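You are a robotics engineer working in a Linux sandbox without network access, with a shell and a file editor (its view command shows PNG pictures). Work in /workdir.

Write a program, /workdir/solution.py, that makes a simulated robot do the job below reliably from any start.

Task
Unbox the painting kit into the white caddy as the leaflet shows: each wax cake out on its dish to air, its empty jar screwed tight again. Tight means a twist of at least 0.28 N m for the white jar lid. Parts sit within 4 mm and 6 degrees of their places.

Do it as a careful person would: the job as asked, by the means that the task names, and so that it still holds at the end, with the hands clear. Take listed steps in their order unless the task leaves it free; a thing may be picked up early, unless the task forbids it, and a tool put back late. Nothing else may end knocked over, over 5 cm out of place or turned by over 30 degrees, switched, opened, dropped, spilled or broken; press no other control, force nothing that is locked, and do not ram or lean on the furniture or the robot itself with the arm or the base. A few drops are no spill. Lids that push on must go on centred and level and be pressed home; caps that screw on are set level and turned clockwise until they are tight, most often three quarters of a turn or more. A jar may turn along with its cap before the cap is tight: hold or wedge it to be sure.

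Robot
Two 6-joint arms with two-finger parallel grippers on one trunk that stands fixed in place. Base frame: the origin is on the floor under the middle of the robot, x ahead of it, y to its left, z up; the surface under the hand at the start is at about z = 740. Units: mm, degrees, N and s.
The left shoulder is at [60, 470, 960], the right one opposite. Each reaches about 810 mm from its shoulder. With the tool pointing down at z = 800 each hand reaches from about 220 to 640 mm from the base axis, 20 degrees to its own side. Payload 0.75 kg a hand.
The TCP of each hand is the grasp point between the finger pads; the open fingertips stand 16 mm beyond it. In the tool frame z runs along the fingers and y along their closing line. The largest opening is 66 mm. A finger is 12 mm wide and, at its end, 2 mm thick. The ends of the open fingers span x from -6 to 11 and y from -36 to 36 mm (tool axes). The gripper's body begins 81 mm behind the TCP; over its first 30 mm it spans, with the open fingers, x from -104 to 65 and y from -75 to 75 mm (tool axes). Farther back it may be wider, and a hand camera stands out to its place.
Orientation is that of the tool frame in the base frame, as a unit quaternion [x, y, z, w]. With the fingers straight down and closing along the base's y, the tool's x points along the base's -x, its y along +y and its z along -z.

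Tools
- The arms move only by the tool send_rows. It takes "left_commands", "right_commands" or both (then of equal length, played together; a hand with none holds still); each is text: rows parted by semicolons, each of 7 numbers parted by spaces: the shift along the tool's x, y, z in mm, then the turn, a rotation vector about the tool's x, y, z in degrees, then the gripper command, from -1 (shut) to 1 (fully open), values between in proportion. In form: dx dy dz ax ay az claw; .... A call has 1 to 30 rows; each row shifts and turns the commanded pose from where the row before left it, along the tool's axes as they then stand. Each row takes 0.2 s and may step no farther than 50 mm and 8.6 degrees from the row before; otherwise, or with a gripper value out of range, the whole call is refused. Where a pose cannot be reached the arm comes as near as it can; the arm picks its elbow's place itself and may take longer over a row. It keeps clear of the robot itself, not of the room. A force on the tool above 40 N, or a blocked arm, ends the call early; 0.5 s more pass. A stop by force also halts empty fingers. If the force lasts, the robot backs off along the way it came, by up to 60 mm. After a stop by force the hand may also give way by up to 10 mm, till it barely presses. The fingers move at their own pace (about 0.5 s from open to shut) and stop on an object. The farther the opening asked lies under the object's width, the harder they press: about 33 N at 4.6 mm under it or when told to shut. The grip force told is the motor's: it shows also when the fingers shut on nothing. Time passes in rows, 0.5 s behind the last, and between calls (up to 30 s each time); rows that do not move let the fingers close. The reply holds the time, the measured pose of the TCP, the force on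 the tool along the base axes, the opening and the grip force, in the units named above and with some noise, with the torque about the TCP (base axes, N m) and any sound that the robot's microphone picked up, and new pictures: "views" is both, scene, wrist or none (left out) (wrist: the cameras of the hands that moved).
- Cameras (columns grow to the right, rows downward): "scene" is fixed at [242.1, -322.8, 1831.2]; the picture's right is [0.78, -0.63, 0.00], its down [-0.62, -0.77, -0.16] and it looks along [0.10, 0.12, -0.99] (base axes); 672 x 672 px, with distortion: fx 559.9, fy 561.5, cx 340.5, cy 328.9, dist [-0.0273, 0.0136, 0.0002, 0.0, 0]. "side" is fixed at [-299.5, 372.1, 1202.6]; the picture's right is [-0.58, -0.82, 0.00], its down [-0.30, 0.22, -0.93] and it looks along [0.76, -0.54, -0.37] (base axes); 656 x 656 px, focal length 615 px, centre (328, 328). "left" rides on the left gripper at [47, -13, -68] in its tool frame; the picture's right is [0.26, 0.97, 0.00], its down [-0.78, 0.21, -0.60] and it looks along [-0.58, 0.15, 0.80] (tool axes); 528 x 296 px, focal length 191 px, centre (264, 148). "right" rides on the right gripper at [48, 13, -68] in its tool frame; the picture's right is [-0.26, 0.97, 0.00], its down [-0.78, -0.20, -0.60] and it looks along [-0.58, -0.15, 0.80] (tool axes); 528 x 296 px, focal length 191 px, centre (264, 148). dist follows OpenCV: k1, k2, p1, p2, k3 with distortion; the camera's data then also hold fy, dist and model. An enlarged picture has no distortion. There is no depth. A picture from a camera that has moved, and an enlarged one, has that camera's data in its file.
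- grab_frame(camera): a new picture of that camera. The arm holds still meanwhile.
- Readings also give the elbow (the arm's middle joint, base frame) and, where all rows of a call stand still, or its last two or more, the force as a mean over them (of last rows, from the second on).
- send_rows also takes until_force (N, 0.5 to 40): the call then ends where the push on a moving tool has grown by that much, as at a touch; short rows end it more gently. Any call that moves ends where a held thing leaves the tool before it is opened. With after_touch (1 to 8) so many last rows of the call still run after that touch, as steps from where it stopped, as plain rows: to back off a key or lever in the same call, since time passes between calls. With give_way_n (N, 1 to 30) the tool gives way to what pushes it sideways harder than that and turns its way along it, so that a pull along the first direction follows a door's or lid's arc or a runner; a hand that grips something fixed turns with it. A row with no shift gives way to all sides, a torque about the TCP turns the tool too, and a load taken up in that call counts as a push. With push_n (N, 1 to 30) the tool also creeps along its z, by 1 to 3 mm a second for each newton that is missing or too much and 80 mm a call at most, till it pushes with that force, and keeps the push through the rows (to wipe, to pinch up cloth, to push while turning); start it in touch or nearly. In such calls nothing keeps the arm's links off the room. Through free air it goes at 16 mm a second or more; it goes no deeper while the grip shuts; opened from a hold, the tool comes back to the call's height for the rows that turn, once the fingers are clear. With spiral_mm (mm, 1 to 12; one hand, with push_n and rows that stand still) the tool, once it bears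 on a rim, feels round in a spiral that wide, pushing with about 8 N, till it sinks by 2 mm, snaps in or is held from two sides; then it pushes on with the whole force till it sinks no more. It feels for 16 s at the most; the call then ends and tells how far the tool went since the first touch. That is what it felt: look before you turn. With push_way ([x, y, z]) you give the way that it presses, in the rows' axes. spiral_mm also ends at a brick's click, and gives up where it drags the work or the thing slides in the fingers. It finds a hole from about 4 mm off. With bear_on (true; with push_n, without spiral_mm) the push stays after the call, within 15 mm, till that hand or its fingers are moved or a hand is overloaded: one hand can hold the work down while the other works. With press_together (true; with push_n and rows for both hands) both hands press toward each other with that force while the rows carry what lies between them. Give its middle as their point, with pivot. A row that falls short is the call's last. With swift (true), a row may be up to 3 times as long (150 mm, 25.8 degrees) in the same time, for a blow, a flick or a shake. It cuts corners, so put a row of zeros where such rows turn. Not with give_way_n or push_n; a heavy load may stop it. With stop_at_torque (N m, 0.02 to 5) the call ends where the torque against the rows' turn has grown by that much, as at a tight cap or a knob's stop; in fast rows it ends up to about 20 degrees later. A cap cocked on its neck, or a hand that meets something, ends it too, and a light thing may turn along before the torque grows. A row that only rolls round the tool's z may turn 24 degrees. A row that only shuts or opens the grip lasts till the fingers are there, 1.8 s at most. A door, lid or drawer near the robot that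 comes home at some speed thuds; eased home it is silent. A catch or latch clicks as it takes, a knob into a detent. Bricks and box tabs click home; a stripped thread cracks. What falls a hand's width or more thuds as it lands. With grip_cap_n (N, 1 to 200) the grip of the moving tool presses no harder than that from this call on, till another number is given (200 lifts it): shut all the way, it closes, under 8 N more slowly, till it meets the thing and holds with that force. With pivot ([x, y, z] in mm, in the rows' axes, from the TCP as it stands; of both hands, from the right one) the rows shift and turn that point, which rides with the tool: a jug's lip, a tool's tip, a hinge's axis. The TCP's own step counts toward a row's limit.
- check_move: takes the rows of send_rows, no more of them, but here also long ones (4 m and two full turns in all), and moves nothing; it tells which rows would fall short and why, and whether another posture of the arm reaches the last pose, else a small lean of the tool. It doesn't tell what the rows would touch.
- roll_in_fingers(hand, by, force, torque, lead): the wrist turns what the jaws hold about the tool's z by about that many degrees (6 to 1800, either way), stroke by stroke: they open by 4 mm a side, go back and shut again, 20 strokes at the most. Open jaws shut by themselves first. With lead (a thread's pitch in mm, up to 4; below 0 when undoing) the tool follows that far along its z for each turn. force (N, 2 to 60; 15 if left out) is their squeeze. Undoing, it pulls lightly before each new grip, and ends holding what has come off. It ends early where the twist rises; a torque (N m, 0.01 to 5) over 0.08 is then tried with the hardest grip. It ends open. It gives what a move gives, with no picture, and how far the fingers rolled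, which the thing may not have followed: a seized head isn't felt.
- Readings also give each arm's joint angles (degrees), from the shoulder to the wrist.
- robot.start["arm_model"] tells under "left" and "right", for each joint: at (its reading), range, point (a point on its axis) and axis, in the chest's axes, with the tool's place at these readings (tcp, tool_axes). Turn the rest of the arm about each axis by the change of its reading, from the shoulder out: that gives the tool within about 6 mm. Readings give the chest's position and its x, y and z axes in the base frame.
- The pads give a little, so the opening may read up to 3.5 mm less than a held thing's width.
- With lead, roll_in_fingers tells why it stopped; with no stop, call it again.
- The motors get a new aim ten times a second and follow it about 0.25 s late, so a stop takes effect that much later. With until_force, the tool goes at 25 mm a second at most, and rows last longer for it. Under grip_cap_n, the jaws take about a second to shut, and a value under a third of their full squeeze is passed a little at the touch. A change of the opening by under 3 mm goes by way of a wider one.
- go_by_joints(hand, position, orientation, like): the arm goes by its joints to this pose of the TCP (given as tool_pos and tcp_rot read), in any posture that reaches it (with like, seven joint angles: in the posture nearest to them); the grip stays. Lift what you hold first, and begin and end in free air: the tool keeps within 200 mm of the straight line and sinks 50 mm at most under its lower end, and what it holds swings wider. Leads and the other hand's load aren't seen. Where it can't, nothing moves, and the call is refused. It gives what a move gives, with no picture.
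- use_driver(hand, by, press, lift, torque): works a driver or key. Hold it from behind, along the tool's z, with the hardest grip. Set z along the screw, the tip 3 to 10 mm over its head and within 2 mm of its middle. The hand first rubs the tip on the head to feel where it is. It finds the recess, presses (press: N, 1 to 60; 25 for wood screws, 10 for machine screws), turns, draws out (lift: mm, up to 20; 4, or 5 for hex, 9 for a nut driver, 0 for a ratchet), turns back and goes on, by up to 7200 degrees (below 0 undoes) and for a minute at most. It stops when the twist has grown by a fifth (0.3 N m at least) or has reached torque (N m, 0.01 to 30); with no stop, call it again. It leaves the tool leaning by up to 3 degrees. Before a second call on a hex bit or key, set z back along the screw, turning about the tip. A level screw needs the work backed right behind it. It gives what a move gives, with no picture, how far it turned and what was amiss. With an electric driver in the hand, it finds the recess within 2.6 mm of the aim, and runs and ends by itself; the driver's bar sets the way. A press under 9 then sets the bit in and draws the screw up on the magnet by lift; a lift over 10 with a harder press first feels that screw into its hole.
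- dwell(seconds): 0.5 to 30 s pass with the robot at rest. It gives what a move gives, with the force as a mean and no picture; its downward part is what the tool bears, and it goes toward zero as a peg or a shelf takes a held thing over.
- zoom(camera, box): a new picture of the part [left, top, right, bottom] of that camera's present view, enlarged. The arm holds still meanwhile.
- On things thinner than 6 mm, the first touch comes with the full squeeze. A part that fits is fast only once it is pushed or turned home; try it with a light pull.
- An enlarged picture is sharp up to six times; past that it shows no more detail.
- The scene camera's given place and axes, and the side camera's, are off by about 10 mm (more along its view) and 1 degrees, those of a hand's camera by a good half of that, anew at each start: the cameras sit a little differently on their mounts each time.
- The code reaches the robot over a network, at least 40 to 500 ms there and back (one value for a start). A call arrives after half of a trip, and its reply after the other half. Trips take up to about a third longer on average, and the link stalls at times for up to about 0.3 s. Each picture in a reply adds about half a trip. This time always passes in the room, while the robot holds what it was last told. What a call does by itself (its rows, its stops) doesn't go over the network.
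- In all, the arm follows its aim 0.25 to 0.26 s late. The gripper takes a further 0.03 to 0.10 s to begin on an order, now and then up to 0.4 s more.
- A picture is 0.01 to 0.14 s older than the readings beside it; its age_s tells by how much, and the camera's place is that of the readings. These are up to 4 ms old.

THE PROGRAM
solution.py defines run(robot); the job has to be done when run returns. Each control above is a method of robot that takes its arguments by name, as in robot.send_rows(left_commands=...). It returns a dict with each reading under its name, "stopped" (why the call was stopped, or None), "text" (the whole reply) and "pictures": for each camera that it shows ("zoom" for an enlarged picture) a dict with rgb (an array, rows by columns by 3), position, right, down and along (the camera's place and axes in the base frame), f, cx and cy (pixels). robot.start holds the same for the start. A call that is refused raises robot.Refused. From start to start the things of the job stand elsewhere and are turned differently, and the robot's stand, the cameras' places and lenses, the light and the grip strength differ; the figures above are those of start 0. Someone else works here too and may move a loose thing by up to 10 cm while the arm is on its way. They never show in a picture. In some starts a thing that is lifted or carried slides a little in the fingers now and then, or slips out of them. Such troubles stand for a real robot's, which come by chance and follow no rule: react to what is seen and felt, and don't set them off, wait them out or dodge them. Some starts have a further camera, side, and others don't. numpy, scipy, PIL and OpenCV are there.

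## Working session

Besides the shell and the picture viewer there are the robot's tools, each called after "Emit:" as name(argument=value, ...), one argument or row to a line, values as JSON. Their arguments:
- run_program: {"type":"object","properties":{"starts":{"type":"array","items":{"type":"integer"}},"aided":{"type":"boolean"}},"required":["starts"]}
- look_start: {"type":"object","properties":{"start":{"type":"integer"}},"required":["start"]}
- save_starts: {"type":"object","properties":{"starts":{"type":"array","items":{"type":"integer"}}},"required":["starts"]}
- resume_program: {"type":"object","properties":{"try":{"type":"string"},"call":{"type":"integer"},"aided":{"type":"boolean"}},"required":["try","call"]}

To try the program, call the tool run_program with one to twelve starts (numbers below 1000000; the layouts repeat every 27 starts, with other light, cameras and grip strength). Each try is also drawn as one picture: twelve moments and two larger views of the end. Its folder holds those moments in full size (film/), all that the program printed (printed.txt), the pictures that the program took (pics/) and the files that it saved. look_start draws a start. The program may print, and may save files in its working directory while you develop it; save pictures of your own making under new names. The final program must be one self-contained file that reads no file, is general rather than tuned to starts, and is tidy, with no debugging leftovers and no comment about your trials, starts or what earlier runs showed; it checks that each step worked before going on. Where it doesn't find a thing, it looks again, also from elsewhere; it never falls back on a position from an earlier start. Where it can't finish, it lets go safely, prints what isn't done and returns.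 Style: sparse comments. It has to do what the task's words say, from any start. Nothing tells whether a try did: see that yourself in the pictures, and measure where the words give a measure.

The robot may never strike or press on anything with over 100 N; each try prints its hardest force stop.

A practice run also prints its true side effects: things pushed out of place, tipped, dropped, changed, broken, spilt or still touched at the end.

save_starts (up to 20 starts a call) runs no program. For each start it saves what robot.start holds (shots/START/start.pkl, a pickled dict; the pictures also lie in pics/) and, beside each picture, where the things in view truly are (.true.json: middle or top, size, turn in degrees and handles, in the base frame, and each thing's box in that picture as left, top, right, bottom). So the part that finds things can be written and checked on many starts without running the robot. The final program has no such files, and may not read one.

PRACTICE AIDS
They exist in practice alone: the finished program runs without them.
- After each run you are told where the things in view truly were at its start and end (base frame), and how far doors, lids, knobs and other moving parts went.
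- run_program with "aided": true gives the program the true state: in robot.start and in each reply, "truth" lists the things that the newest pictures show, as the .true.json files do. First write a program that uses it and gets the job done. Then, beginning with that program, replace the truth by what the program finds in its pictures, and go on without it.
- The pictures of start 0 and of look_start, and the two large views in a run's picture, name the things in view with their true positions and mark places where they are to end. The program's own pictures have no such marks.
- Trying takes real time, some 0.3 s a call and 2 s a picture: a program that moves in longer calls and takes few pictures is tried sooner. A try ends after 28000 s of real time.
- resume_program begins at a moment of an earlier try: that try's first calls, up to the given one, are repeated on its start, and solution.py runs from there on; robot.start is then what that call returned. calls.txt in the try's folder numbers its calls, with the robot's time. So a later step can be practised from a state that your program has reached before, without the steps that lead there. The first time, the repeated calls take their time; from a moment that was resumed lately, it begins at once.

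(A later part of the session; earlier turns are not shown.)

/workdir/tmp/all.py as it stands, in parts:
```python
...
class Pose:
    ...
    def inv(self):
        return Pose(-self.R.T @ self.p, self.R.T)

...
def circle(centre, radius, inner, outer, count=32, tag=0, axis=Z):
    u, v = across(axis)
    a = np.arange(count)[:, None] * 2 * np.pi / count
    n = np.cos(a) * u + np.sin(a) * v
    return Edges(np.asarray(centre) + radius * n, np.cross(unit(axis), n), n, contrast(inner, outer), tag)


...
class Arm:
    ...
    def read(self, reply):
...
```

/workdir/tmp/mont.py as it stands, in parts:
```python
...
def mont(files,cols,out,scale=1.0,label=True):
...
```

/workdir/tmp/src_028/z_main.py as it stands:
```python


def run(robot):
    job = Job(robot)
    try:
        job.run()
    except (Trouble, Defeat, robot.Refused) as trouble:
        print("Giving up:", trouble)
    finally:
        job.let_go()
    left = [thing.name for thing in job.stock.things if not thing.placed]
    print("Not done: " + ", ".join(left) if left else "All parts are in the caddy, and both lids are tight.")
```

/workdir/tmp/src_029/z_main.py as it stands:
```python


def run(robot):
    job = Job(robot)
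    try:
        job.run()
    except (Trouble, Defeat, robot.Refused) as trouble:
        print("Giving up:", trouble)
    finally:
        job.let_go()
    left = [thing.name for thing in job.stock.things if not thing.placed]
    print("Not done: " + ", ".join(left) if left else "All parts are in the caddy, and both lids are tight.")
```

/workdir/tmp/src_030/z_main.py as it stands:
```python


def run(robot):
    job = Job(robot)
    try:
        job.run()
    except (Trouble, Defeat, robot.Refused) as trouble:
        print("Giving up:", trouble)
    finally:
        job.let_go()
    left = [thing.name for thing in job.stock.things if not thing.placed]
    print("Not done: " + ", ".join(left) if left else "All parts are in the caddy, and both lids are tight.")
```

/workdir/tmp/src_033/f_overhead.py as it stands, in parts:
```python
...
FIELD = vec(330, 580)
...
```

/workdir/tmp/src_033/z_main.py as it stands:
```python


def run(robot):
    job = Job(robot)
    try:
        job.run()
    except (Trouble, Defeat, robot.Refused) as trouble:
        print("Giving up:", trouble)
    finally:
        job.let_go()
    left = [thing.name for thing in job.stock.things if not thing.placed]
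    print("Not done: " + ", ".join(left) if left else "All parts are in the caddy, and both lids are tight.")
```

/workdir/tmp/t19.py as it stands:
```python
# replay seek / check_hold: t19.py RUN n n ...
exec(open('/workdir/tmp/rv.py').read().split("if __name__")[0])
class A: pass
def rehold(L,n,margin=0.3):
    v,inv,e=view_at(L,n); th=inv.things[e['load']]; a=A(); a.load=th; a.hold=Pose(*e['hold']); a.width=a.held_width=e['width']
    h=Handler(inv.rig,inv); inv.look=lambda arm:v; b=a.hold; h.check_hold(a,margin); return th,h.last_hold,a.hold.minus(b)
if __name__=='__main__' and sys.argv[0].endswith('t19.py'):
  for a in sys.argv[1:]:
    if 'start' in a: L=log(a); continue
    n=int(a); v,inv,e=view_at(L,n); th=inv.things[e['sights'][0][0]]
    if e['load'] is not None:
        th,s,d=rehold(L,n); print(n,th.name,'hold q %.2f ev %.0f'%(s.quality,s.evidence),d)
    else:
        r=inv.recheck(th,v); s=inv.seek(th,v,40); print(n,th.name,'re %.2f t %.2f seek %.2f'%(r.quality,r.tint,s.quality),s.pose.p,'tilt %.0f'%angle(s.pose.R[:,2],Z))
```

```bash
cd /workdir; sed -n '/^TRANSFER 458/,/^TROUBLE 545/p' runs/036_start161/out.txt | grep -v "settle" | cut -c1-330
```

```text
TRANSFER 458 t 930.7 real 1381 blue pen right -45 45 [ -43.43 -337.9   777.4 ] -> [ 64.01 -53.11 817.  ] final 7+0 q [  8.  21. 147.   8. -31.  -2.] [ 48.  48.  72. -53.  63. -74.]
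  look 462 right  [-0.32  0.61 -0.04  0.16  0.01  0.06] F [-0.4 -0.9  1.9]
  seek blue pen q 0.73 shown 0.77 tint 0.75 [ -43.1  -337.64  777.5 ] tilt 89.9 err [-0.1   0.36 -0.5 ] true tilt 90 yaw 90.0 
  look 465 right  [-0.    0.22  0.17 -0.02 -0.    0.  ] F [-1.4 -0.6  3.5]
  grip 469 (0, 30) 8.7 F [-1.5  0.   0.1]
  look 474 right  [ 0.01  0.08  0.02  0.04 -0.01 -0.1 ] F [-3.7 -5.2  0.7]
  hold q 0.66 shown 0.39 d [ 0.05 -0.06 -0.27 -0.14 -0.   -0.12] w 8.7 [ 64.47 -55.5  884.91] tilt 1.1 err [ 0.47  0.5  -0.09] true tilt 1 yaw -130.0
  look 476 right  [-0.12  0.    0.06 -0.01 -0.01  0.03] F [0.9 0.4 1.4]
  hold q 0.68 shown 0.40 d [-1.57  0.02  1.73  0.09 -0.02  0.08] w 8.7 [ 63.61 -54.97 864.87] tilt 0.1 err [ 0.61  0.03 -0.13] true tilt 0 yaw -129.0
  ease False (43.7, 1.5, 18.354) (-0.3 -1.9 47.5 F0) (-1.9 -1.1 43.1 F1) (-1.8 -0.4 40.9 F1) (0.1 0.5 34.7 F1) (1.6 1.3 29.2 F2) (2.2 1.4 27.1 F5) (2.4 1.4 27.0 F12)
  look 485 right  [-0.05 -0.   -0.07  0.03 -0.03 -0.01] F [0.3 1.3 2.5]
  hold q 0.72 shown 0.37 d [ 0.08 -0.03 -0.2  -0.09 -0.02 -0.08] w 8.7 [ 64.74 -51.88 867.41] tilt 0.1 err [-0.26  0.12  0.41] true tilt 0 yaw -129.0
  ease False (43.7, 1.5, 18.354) (0.8 1.2 50.2 F0) (0.1 0.3 46.9 F2) (-0.5 -0.7 42.7 F1) (-1.4 -1.2 40.1 F2) (1.1 0.3 39.7 F6) (2.7 0.5 39.7 F13)
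   ! 491 send_rows ['the right tool went since the first touch: [-2.6, -0.5, -0.7]']
  FELT 18 [-2.49 -0.52 -0.93 -0.11 -0.13 -2.36] [3.8 3.5 0.3]
  ease False (43.7, 1.5, 18.354) (0.2 -0.4 38.8 F0) (2.4 0.3 38.6 F5) (2.3 -0.2 38.6 F5) (2.2 -0.4 38.6 F5) (2.1 -0.7 38.8 F6) (0.7 -0.5 38.7 F6) (0.5 -0.4 38.7 F6) (0.5 -0.5 38.7 F8)
  look 502 right  [-0.22 -0.22 -0.01  0.02 -0.03 -0.05] F [0.9 1.3 1.9]
  hold q 0.42 shown 0.24 d [-5.37 -0.    0.12  0.07 14.19  0.02] w 8.7 [ 60.72 -51.54 863.9 ] tilt 14.0 err [-3.28  1.46 35.9 ] true tilt 0 yaw -126.0
  ease False (43.7, 1.5, 18.354) (9.6 -5.4 48.4 F0) (8.4 -6.4 44.4 F-0) (6.6 -4.4 44.3 F0) (5.1 -2.1 44.3 F1) (3.4 -1.1 45.0 F-1) (1.4 -0.5 43.9 F-1) (1.2 -0.4 43.4 F0) (-0.3 0.2 42.4 F1) (-0.1 0.6 42.1 F3) (0.1 1.3 41.3 F3) (-0.8 0.8 37.7 F0) (-0.7 1.4 35.5 F6) (0.5 2.1 35.4 F14)
   ! 515 send_rows ['the right tool went since the first touch: [-4.6, 0.6, -0.6]']
  FELT 18 [-4.85  0.8  -0.42  0.47 -0.97  0.19] [2.5 3.5 1.3]
  ease False (43.7, 1.5, 18.354) (-3.1 3.5 35.0 F1) (-0.7 3.3 34.7 F8) (-0.8 2.9 34.7 F7) (-0.6 2.8 34.6 F10) (-0.6 2.6 34.7 F10) (-0.6 2.3 34.9 F11)
  look 524 right  [-0.46 -0.32 -0.09  0.07 -0.01 -0.01] F [-1.5 -0.2  0.8]
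  hold q 0.06 shown 0.22 d [0. 0. 0. 0. 0. 0.] w 8.4 [ 62.46 -52.18 865.74] tilt 0.1 err [-2.54  1.82 34.74] true tilt 2 yaw -123.0
  ease False (43.7, 1.5, 18.354) (-1.3 1.2 48.5 F0) (-1.7 1.0 47.0 F2) (-1.7 1.0 46.4 F2) (-1.0 1.2 45.8 F2) (-0.7 1.3 45.3 F0) (-0.6 1.3 45.0 F3) (-0.7 1.1 42.6 F2) (-0.1 0.6 41.6 F2) (0.1 0.7 40.2 F3) (0.6 0.6 36.7 F7) (1.0 1.1 34.7 F10) (2.0 0.9 34.3 F18)
   ! 536 send_rows ['the right tool went since the first touch: [0.8, -0.1, -0.3]']
  FELT 18 [ 0.75 -0.25 -0.28 -0.65  1.26  0.36] [3.  6.2 3.9]
  ease False (43.7, 1.5, 18.354) (1.1 -0.2 34.0 F4) (1.4 -0.4 33.9 F8) (1.4 -0.4 34.0 F6) (1.5 -0.5 34.1 F8) (1.6 -0.4 34.0 F8) (1.5 -0.3 34.0 F8) (1.4 -0.2 34.0 F8) (1.2 -0.2 34.0 F10)
TROUBLE 545 Trouble the blue pen does not go into its place
```

```bash
cd /workdir; grep -n "  look" runs/036_start161/out.txt | awk '$3>150 && $3<180 {print $3}' | tr '\n' ' '; python3 tmp/rv.py 036_start161 153 163 173 502 && echo ok
```

```text
154 157 163 165 173 Traceback (most recent call last):
  File "/workdir/tmp/rv.py", line 24, in <module>
    else: ims.append(overlay(L,int(a.rstrip('s')),1.5 if len(sys.argv)<7 else 1,a.endswith('s')))
                     ~~~~~~~^^^^^^^^^^^^^^^^^^^^^^^^^^^^^^^^^^^^^^^^^^^^^^^^^^^^^^^^^^^^^^^^^^^^
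  File "/workdir/tmp/rv.py", line 14, in overlay
    v,inv,e=view_at(L,n); im=draw(v,np.zeros((0,3)),k=k)
            ~~~~~~~^^^^^
  File "/workdir/tmp/rv.py", line 7, in view_at
    e=L[n-1]; v=View(list(e['r']['pictures'].values())[0],e['gain']); v.pose=Pose(*e['cam']); v.tool=Pose(*e['tool']); v.hidden=finger_mask(v,v.tool,e['width'])
                     ~~~~~~~~~~~~~~~~~~~~~~~~~~~~~~~~~^^^
IndexError: list index out of range
```

```bash
cd /workdir; python3 tmp/rv.py 036_start161 154 163 173 502 && echo ok
```

```text
ok
```

View /workdir/tmp/m.png

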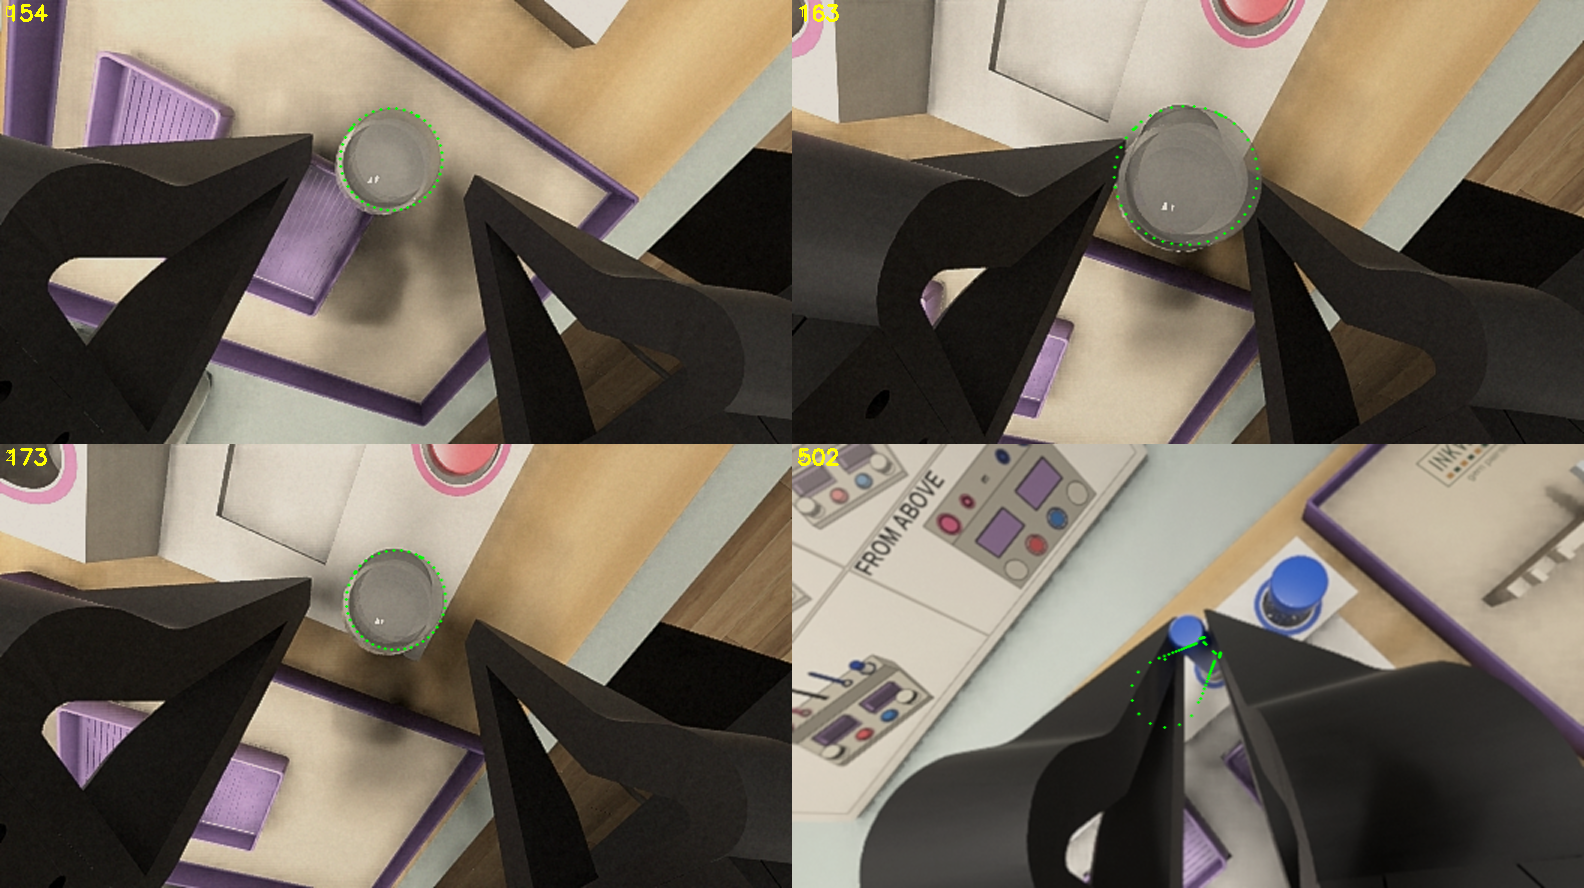

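```bash
cd /workdir; sed -n '/^TRANSFER 385/,/^TROUBLE 436/p' runs/036_start158/out.txt | grep -v "settle" | cut -c1-250 | head -22; grep -n "SURVEY 132" -A11 runs/036_start158/out.txt | cut -c1-140; cat tmp/t25.py | cut -c1-220
```

```text
TRANSFER 385 t 783.8 real 1329 lilac tray right -0 0 [-133.2    26.01  757.58] -> [  3.98 -63.42 768.  ] final 0+0 q [ 59.  45.  76.   2.  59. -25.] [ 41.  47.  70.   2.  63. -44.]
  look 389 right  [ 1.06 -2.02  0.97 -0.17 -0.18  0.15] F [-3.4 -5.2  1.2]
  seek lilac tray q 0.93 shown 0.68 tint 1.00 [-133.53   25.23  757.86] tilt 0.1 err [ 0.47 -2.77  0.86] true tilt 0 yaw 90.0 
  look 392 right  [ 0.29 -0.74 -0.1   0.    0.03 -0.03] F [0.9 0.5 1.9]
  grip 396 (0, 20) 1.8 F [-2.6 -3.9  0.9]
  look 399 right  [ 1.66 -1.42 -0.23 -0.05 -0.09 -0.02] F [-7.2 -6.  10.6]
  hold q 0.61 shown 0.33 d [-0.36 -0.12 -5.38  2.96  1.07  2.3 ] w 3.4 [  8.14 -60.69 810.95] tilt 3.9 err [ 2.14 -1.69  0.95] true tilt 11 yaw 91.0
  look 401 right  [-0.05 -0.2   0.4   0.03  0.03  0.03] F [-9.  -5.9 23.5]
  hold q 0.20 shown 0.42 d [0. 0. 0. 0. 0. 0.] w 7.0 [  7.51 -57.05 797.47] tilt 1.9 err [ 3.51  1.95 -2.53] true tilt 45 yaw 95.0
   ! 402 send_rows ['stopped in row 1 (right hand): the force on the tool passed its limit at 40 N (the readings are from after the stop); the commanded pose is now the measured one']
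  ease False (np.float64(0.31868862584519775), 0.8, np.float64(0.07967215646129944)) (3.8 6.7 24.4 F0) (3.9 6.8 24.1 F8) (4.0 6.7 24.4 F7) (4.1 6.3 24.5 F7)
   ! 405 send_rows ['the right tool went since the first touch: [2.8, -2.6, 7.7]']
  FELT 18 [ 3.02 -2.26  8.23  0.09 -0.6  -0.35] [-0.3  0.2  4. ]
   ! 408 send_rows ['stopped in row 1 (right hand): the force on the tool passed its limit at 42 N (the readings are from after the stop); the commanded pose is now the measured one']
  ease False (np.float64(0.31868862584519775), 0.8, np.float64(0.07967215646129944)) (7.3 3.9 33.0 F4) (8.1 5.8 27.1 F29) (9.5 5.7 28.0 F7) (9.5 5.6 28.2 F8) (9.7 5.3 28.4 F6)
  look 413 right  [-0.28 -0.65  0.04 -0.01  0.04 -0.01] F [-0.2 -2.1 35.7]
  hold q 0.38 shown 0.42 d [0. 0. 0. 0. 0. 0.] w 3.4 [ 12.12 -60.74 798.9 ] tilt 2.2 err [ 2.12 -3.74  0.9 ] true tilt 43 yaw 98.0
   ! 414 send_rows ['stopped in row 1 (right hand): the force on the tool passed its limit at 48 N (the readings are from after the stop); the commanded pose is now the measured one']
  ease False (np.float64(0.4108914780923669), 0.8, np.float64(0.12737635820863374)) (8.7 3.5 26.3 F0) (10.2 2.8 27.7 F7) (10.3 2.7 28.1 F7) (10.4 2.7 28.2 F7)
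   ! 417 send_rows ['the right tool went since the first touch: [4.0, -1.3, 1.4]']
  FELT 18 [ 3.89 -1.16  1.49 -0.16  0.22 -0.13] [2.2 2.3 7.1]
   ! 419 send_rows ['stopped in row 1 (right hand): the force on the tool passed its limit at 40 N (the readings are from after the stop); the commanded pose is now the measured one']
99:SURVEY 132 t 228.3 C [470. -55.   0.] []
100-     pink wax cake [-60.61  33.97 765.95] tilt 0.0 err [-0.61 -0.03 -0.05] true tilt 0 yaw -55.0 placed 
101-     blue wax cake [-60.96 -35.77 765.93] tilt 0.0 err [ 0.04  0.23 -0.07] true tilt 0 yaw 55.0 placed 
102-     jar [-60.5  105.04 772.11] tilt 0.1 err [-0.49  0.04 -0.39] true tilt 0 yaw -130.0 placed 
103-     jar [ -24.79 -309.17  773.86] tilt 82.6 err [ -36.28 -276.19   -6.33] true tilt 81 yaw -23.0  
104-     lilac tray [-30.01 310.95 761.18] tilt 0.4 err [-0.01 -0.05  0.18] true tilt 0 yaw 77.0  
105-     lilac tray [ 75.38 304.65 772.81] tilt 14.6 err [-1.62 -0.35 11.81] true tilt 0 yaw -101.0  
106-     pink tube [122.98 -87.88 776.  ] tilt 0.0 err [-0.02  0.12 -0.  ] true tilt 0 yaw -19.0  
107-     blue tube [  31.03 -431.95  766.99] tilt 0.0 err [ 0.03  0.05 -0.01] true tilt 0 yaw -54.0  
108-     pink pen [ -43.12 -227.61  777.39] tilt 90.0 err [-0.12  0.39 -0.61] true tilt 90 yaw 90.0  
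109-     blue pen [ -43.1  -337.68  777.39] tilt 90.0 err [-0.1   0.32 -0.61] true tilt 90 yaw 90.0  
110-     tweezers [ -42.96 -282.2   773.5 ] tilt 90.0 err [ 0.04 -0.2  -0.5 ] true tilt 90 yaw 90.0  
--
1154:SURVEY 1327 t 2864.2 C [470. -55.   0.] [('caddy', array([13.19, 10.26,  0.  ])), ('left carton', array([-16.52, 288.12,   0.  ])), ('r
1155-     pink wax cake [-48.26  42.68 765.95] tilt 0.0 err [ 0.74 -0.32 -0.05] true tilt 0 yaw -54.0 placed 
1156-     blue wax cake [-46.84 -27.04 765.93] tilt 0.0 err [ 1.16 -0.04 -0.07] true tilt 0 yaw 56.0 placed 
1157-     jar [-49.94 113.74 772.11] tilt 0.1 err [ 0.06 -0.26 -0.39] true tilt 0 yaw -128.0 placed 
1158-     jar [ -14.99 -253.8   773.83] tilt 82.5 err [ -40.48 -232.81   -6.37] true tilt 81 yaw 17.0  
1159-     lilac tray [ 11.65  71.16 768.15] tilt 0.0 err [-0.35  0.16  0.15] true tilt 0 yaw -89.0 placed 
1160-     lilac tray None  
1161-     pink tube [167.28  92.56 752.53] tilt 90.2 err [ 1.28 -1.44 -4.47] true tilt 102 yaw 142.0  
1162-     blue tube [ 81.69 -92.59 802.96] tilt 0.0 err [-0.31 -0.59 -0.04] true tilt 0 yaw 148.0 placed 
1163-     pink pen [ 77.18  63.82 816.96] tilt 0.4 err [ 0.18  0.82 -0.04] true tilt 0 yaw -101.0 placed 
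1164-     blue pen [ 79.52 -40.06 816.93] tilt 0.6 err [ 0.52 -0.06 -0.07] true tilt 0 yaw 174.0 placed 
1165-     tweezers [ 78.3   12.78 816.96] tilt 0.6 err [ 0.3  -0.22 -0.04] true tilt 0 yaw -88.0 placed 
# slide benchmark: believed hold is perturbed, check_hold must find the true one
exec(open('/workdir/tmp/t19.py').read().split("if __name__=='__main__' and sys")[0])
import collections,os,re
if not os.path.exists('tmp/holds.pkl'):
    cases=[]
    for d in sorted(glob.glob('runs/02[345]*')):
        L=log(d.split('/')[1]); k=0; cnt=collections.Counter()
        for l in open(d+'/out.txt'):
            if l.startswith('TRANSFER'): k=0
            m=re.search(r'look (\d+)',l)
            if m: n=int(m.group(1))
            m=re.search(r'hold q (\S+).*? d \[(.*?)\].*?tilt (\S+) err \[(.*?)\] true tilt (\S+)',l)
            if m:
                k+=1; e=[float(x) for x in m.group(4).split()]; dd=[float(x) for x in m.group(2).split()]; E=L[n-1]
                if k==1 and max(map(abs,e))<1.6 and abs(float(m.group(3))-float(m.group(5)))<2 and max(map(abs,dd))<1.5 and float(m.group(3))<10 and cnt[E['load']]<2:
                    cnt[E['load']]+=1; cases.append((d[5:],n,E))
    pickle.dump(cases,open('tmp/holds.pkl','wb'))
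S=collections.defaultdict(list); bad=[]
for d,n,e in pickle.load(open('tmp/holds.pkl','rb')):
    v,inv,_=view_at([e],1); th=inv.things[e['load']]
    if len(sys.argv)>1 and not any(a in th.name for a in sys.argv[1:]): continue
    ref=Pose(*e['sights'][0][1]); pad=Pose(v.tool(PAD_POINT)); up=way_in(v.tool)
    for kind,start in [('none',v.tool*Pose(*e['hold']))]+[('drop',ref.shifted(up*h)) for h in (3,6)]+[('pivot',pad*Pose(R=rot(v.tool.R[:,1]*a))*pad.inv()*ref) for a in (7,-7)]:
        a=A(); a.load=th; a.hold=v.tool.inv()*start; a.width=a.held_width=e['width']
        h=Handler(inv.rig,inv); inv.look=lambda arm:v; h.check_hold(a); got=v.tool*a.hold
        err=got(-Z*th.half)-ref(-Z*th.half); S[th.noun,kind].append((norm(err[:2]),abs(err[2]),angle(got.R[:,2],ref.R[:,2])))
        if kind=='none' and norm(err[:2])>1.5: bad.append((d,n,th.name,err.round(1)))
for noun in sorted({k[0] for k in S}):
    print('%-10s'%noun,' | '.join('%s n%d xy>1.5:%d >3:%d z>2.5:%d a>4:%d'%(kind,len(a),(a[:,0]>1.5).sum(),(a[:,0]>3).sum(),(a[:,1]>2.5).sum(),(a[:,2]>4).sum()) for kind in ('none','drop','pivot') for a in [np.array(S[no
print(bad)
```

```bash
cd /workdir; sed -n 60,95p src/f_overhead.py; cat > tmp/t67.py <<'EOF'
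exec(open('/workdir/tmp/lib.py').read())
ims=[]
for d in ('035_start136','035_start148','034_start126'):
    K=pickle.load(open('runs/'+d+'/keep.pkl','rb'))['survey0']
    im=cv2.imdecode(K['img'],1); P=Pose(*K['pose'])
    def pr(p):
        c=P.inv()(p); return c[:,:2]/c[:,2:]*K['f']+K['c']
    hid=np.unpackbits(K['hidden'])[:im.shape[0]*im.shape[1]].reshape(im.shape[:2]); im[hid>0]//=2
    g=np.argwhere((K['foreign']>-4)&(K['foreign']<1))*4-FIELD
    for u in pr(np.c_[g,np.full(len(g),740)]).astype(int): cv2.circle(im,tuple(u.tolist()),4,(255,0,0),-1)
    for (x0,x1,y) in ((-225,225,480),(-225,325,570)):
        cv2.polylines(im,[pr(np.array([[x0,-y,745],[x1,-y,745],[x1,y,745],[x0,y,745.]])).astype(np.int32)],True,(0,255,0),3)
    print(im.shape); ims.append(cv2.resize(im,None,fx=.4,fy=.4,interpolation=cv2.INTER_AREA))
mont(ims,2 if ims[0].shape[1]>ims[0].shape[0] else 3,'/workdir/tmp/m.png')
EOF
python3 tmp/t67.py
```

```text
    def refine(self, view):
        """Trims the camera's pose by the caddy and the board."""
        site, base = self.rig.site, view.pose
        e = site.edges(view)
        fit = fit_edges(lambda x: [(view, e, base.nudged(x), True)], np.zeros(6), vec(15, 15, 15, 1, 1, 1), (5, 3, 2, 2))
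        view.pose = base.nudged(fit.x)
        self.to_work = view.pose * base.inv() * self.to_work
        return fit


def intrinsics(view):
    return np.array([[view.f, 0, view.c[0]], [0, view.f, view.c[1]], [0, 0, 1]])


def stitch(whole, tiles, density):
    """Blends enlarged parts into the whole view, turned straight down."""
    eye, (rows, columns) = whole.pose.p, (2 * FIELD * density).astype(int).tolist()
    view = View({"rgb": np.zeros((rows, columns, 3), np.uint8), "position": eye, "right": -Y, "down": -X, "along": -Z,
                 "f": (eye[2] - DECK) * density, "cx": (FIELD[1] - eye[1]) * density, "cy": (FIELD[0] - eye[0]) * density})

    def warp(img, part, onto, flags=cv2.INTER_LINEAR):
        H = intrinsics(part) @ part.pose.R.T @ onto.pose.R @ np.linalg.inv(intrinsics(onto))
        return cv2.warpPerspective(img, H, onto.size.astype(int).tolist(), flags=cv2.WARP_INVERSE_MAP | flags)

    total = np.full((rows, columns), 1e-9, np.float32)
    for part in [whole] + tiles:
        inner = np.pad(np.ones(part.size[::-1].astype(int) - 6, np.uint8), 3)
        weight = cv2.distanceTransform(inner, cv2.DIST_C, 3) ** 3 * np.float32(1e-8 if part is whole else 1)
        exposure = cv2.blur(warp(whole.img, whole, part) + 5, (151, 151)) / cv2.blur(part.img + 5, (151, 151))
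        weight = warp(weight, part, view)
        for k in range(3):
            view.img[..., k] += warp(part.img[..., k] * exposure[..., k], part, view, cv2.INTER_CUBIC).clip(0) * weight
        total += weight
    view.img /= total[..., None]
    view.hidden = (total < 1e-7).astype(np.float32)
    return view
(1188, 2088, 3)
(1188, 2088, 3)
(1188, 2088, 3)
```

View /workdir/tmp/m.png

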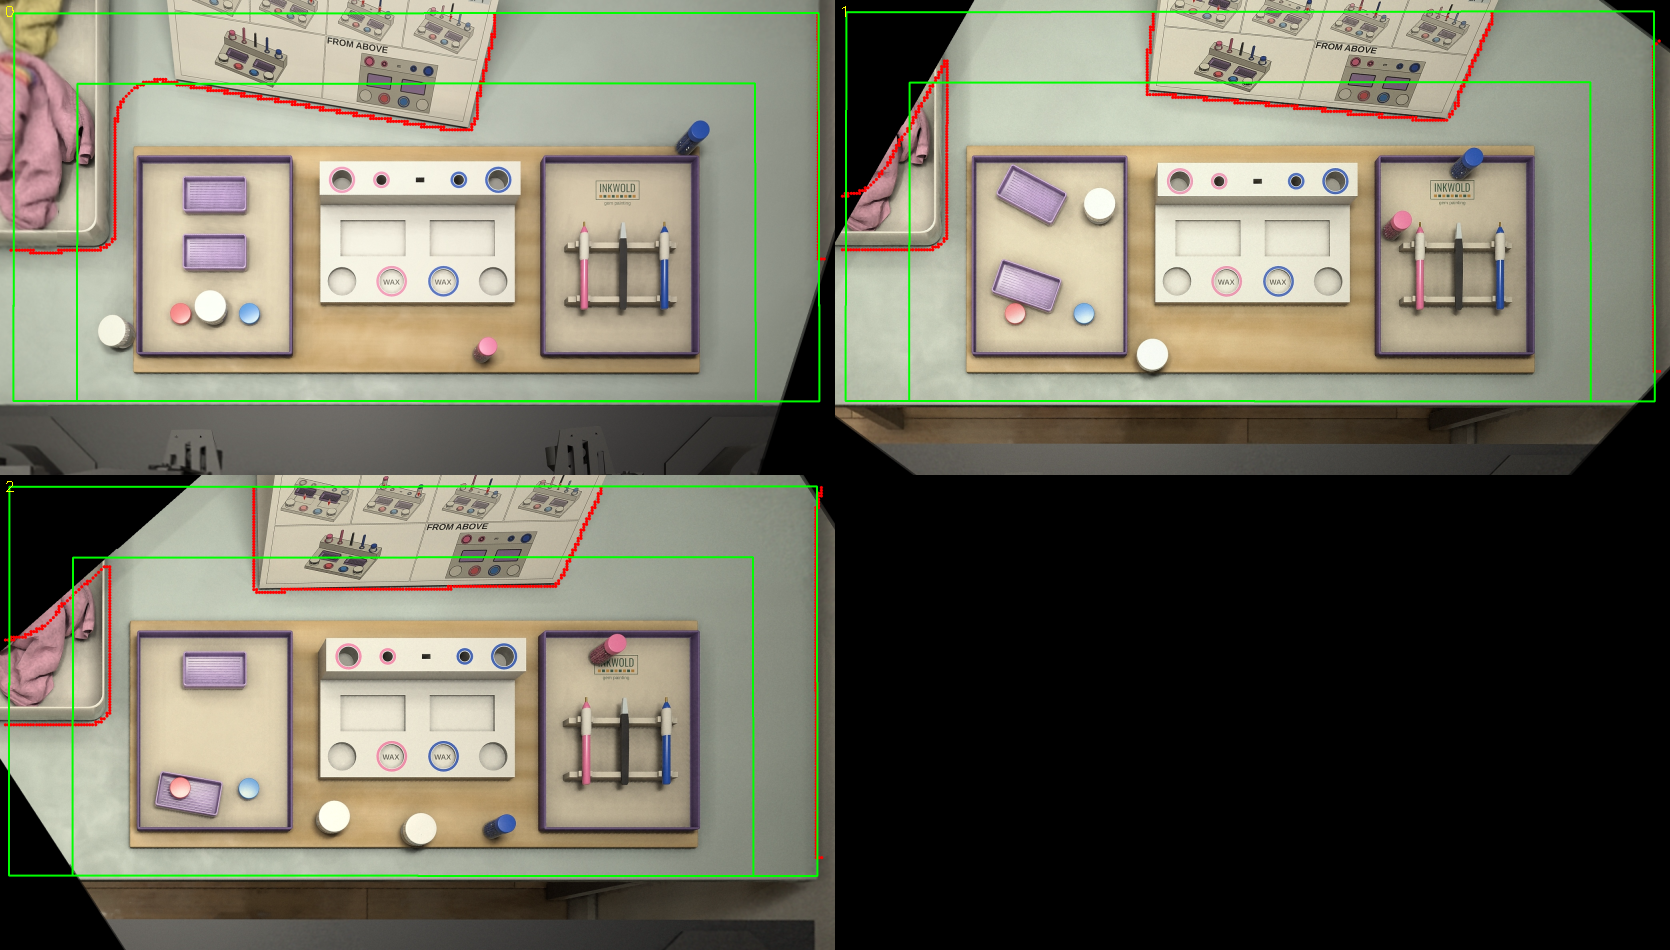

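```bash
cd /workdir; ls; wc -l src/*; cat build.sh; cat tmp/ed.py
```

```text
__pycache__
build.sh
exp
pics
runs
shots
solution.py
src
src_old
start0
tmp
   173 src/a_geom.py
   196 src/b_edges.py
   169 src/c_model.py
   106 src/d_kin.py
   350 src/e_arm.py
    95 src/f_overhead.py
   241 src/g_things.py
   165 src/h_detect.py
   277 src/i_plan.py
   198 src/j_survey.py
   354 src/k_handling.py
   298 src/l_jars.py
   109 src/m_job.py
    12 src/z_main.py
  2743 total
#!/bin/bash
# build.sh [extra files]: solution.py = src/[a-y]_*.py + extras (default src/z_main.py)
cd /workdir; cat src/[a-y]_*.py ${@:-src/z_main.py} > solution.py
def sub(f,a,b,n=1):
    f='/workdir/src/'+f if '/' not in f else f
    s=open(f).read(); assert s.count(a)>=1,(f,a); open(f,'w').write(s.replace(a,b) if n==0 else s.replace(a,b,n))
def between(f,a,b,new):
    f='/workdir/src/'+f if '/' not in f else f
    s=open(f).read(); i=s.index(a); j=s.index(b,i+1) if b else len(s); open(f,'w').write(s[:i]+new+s[j:])
```

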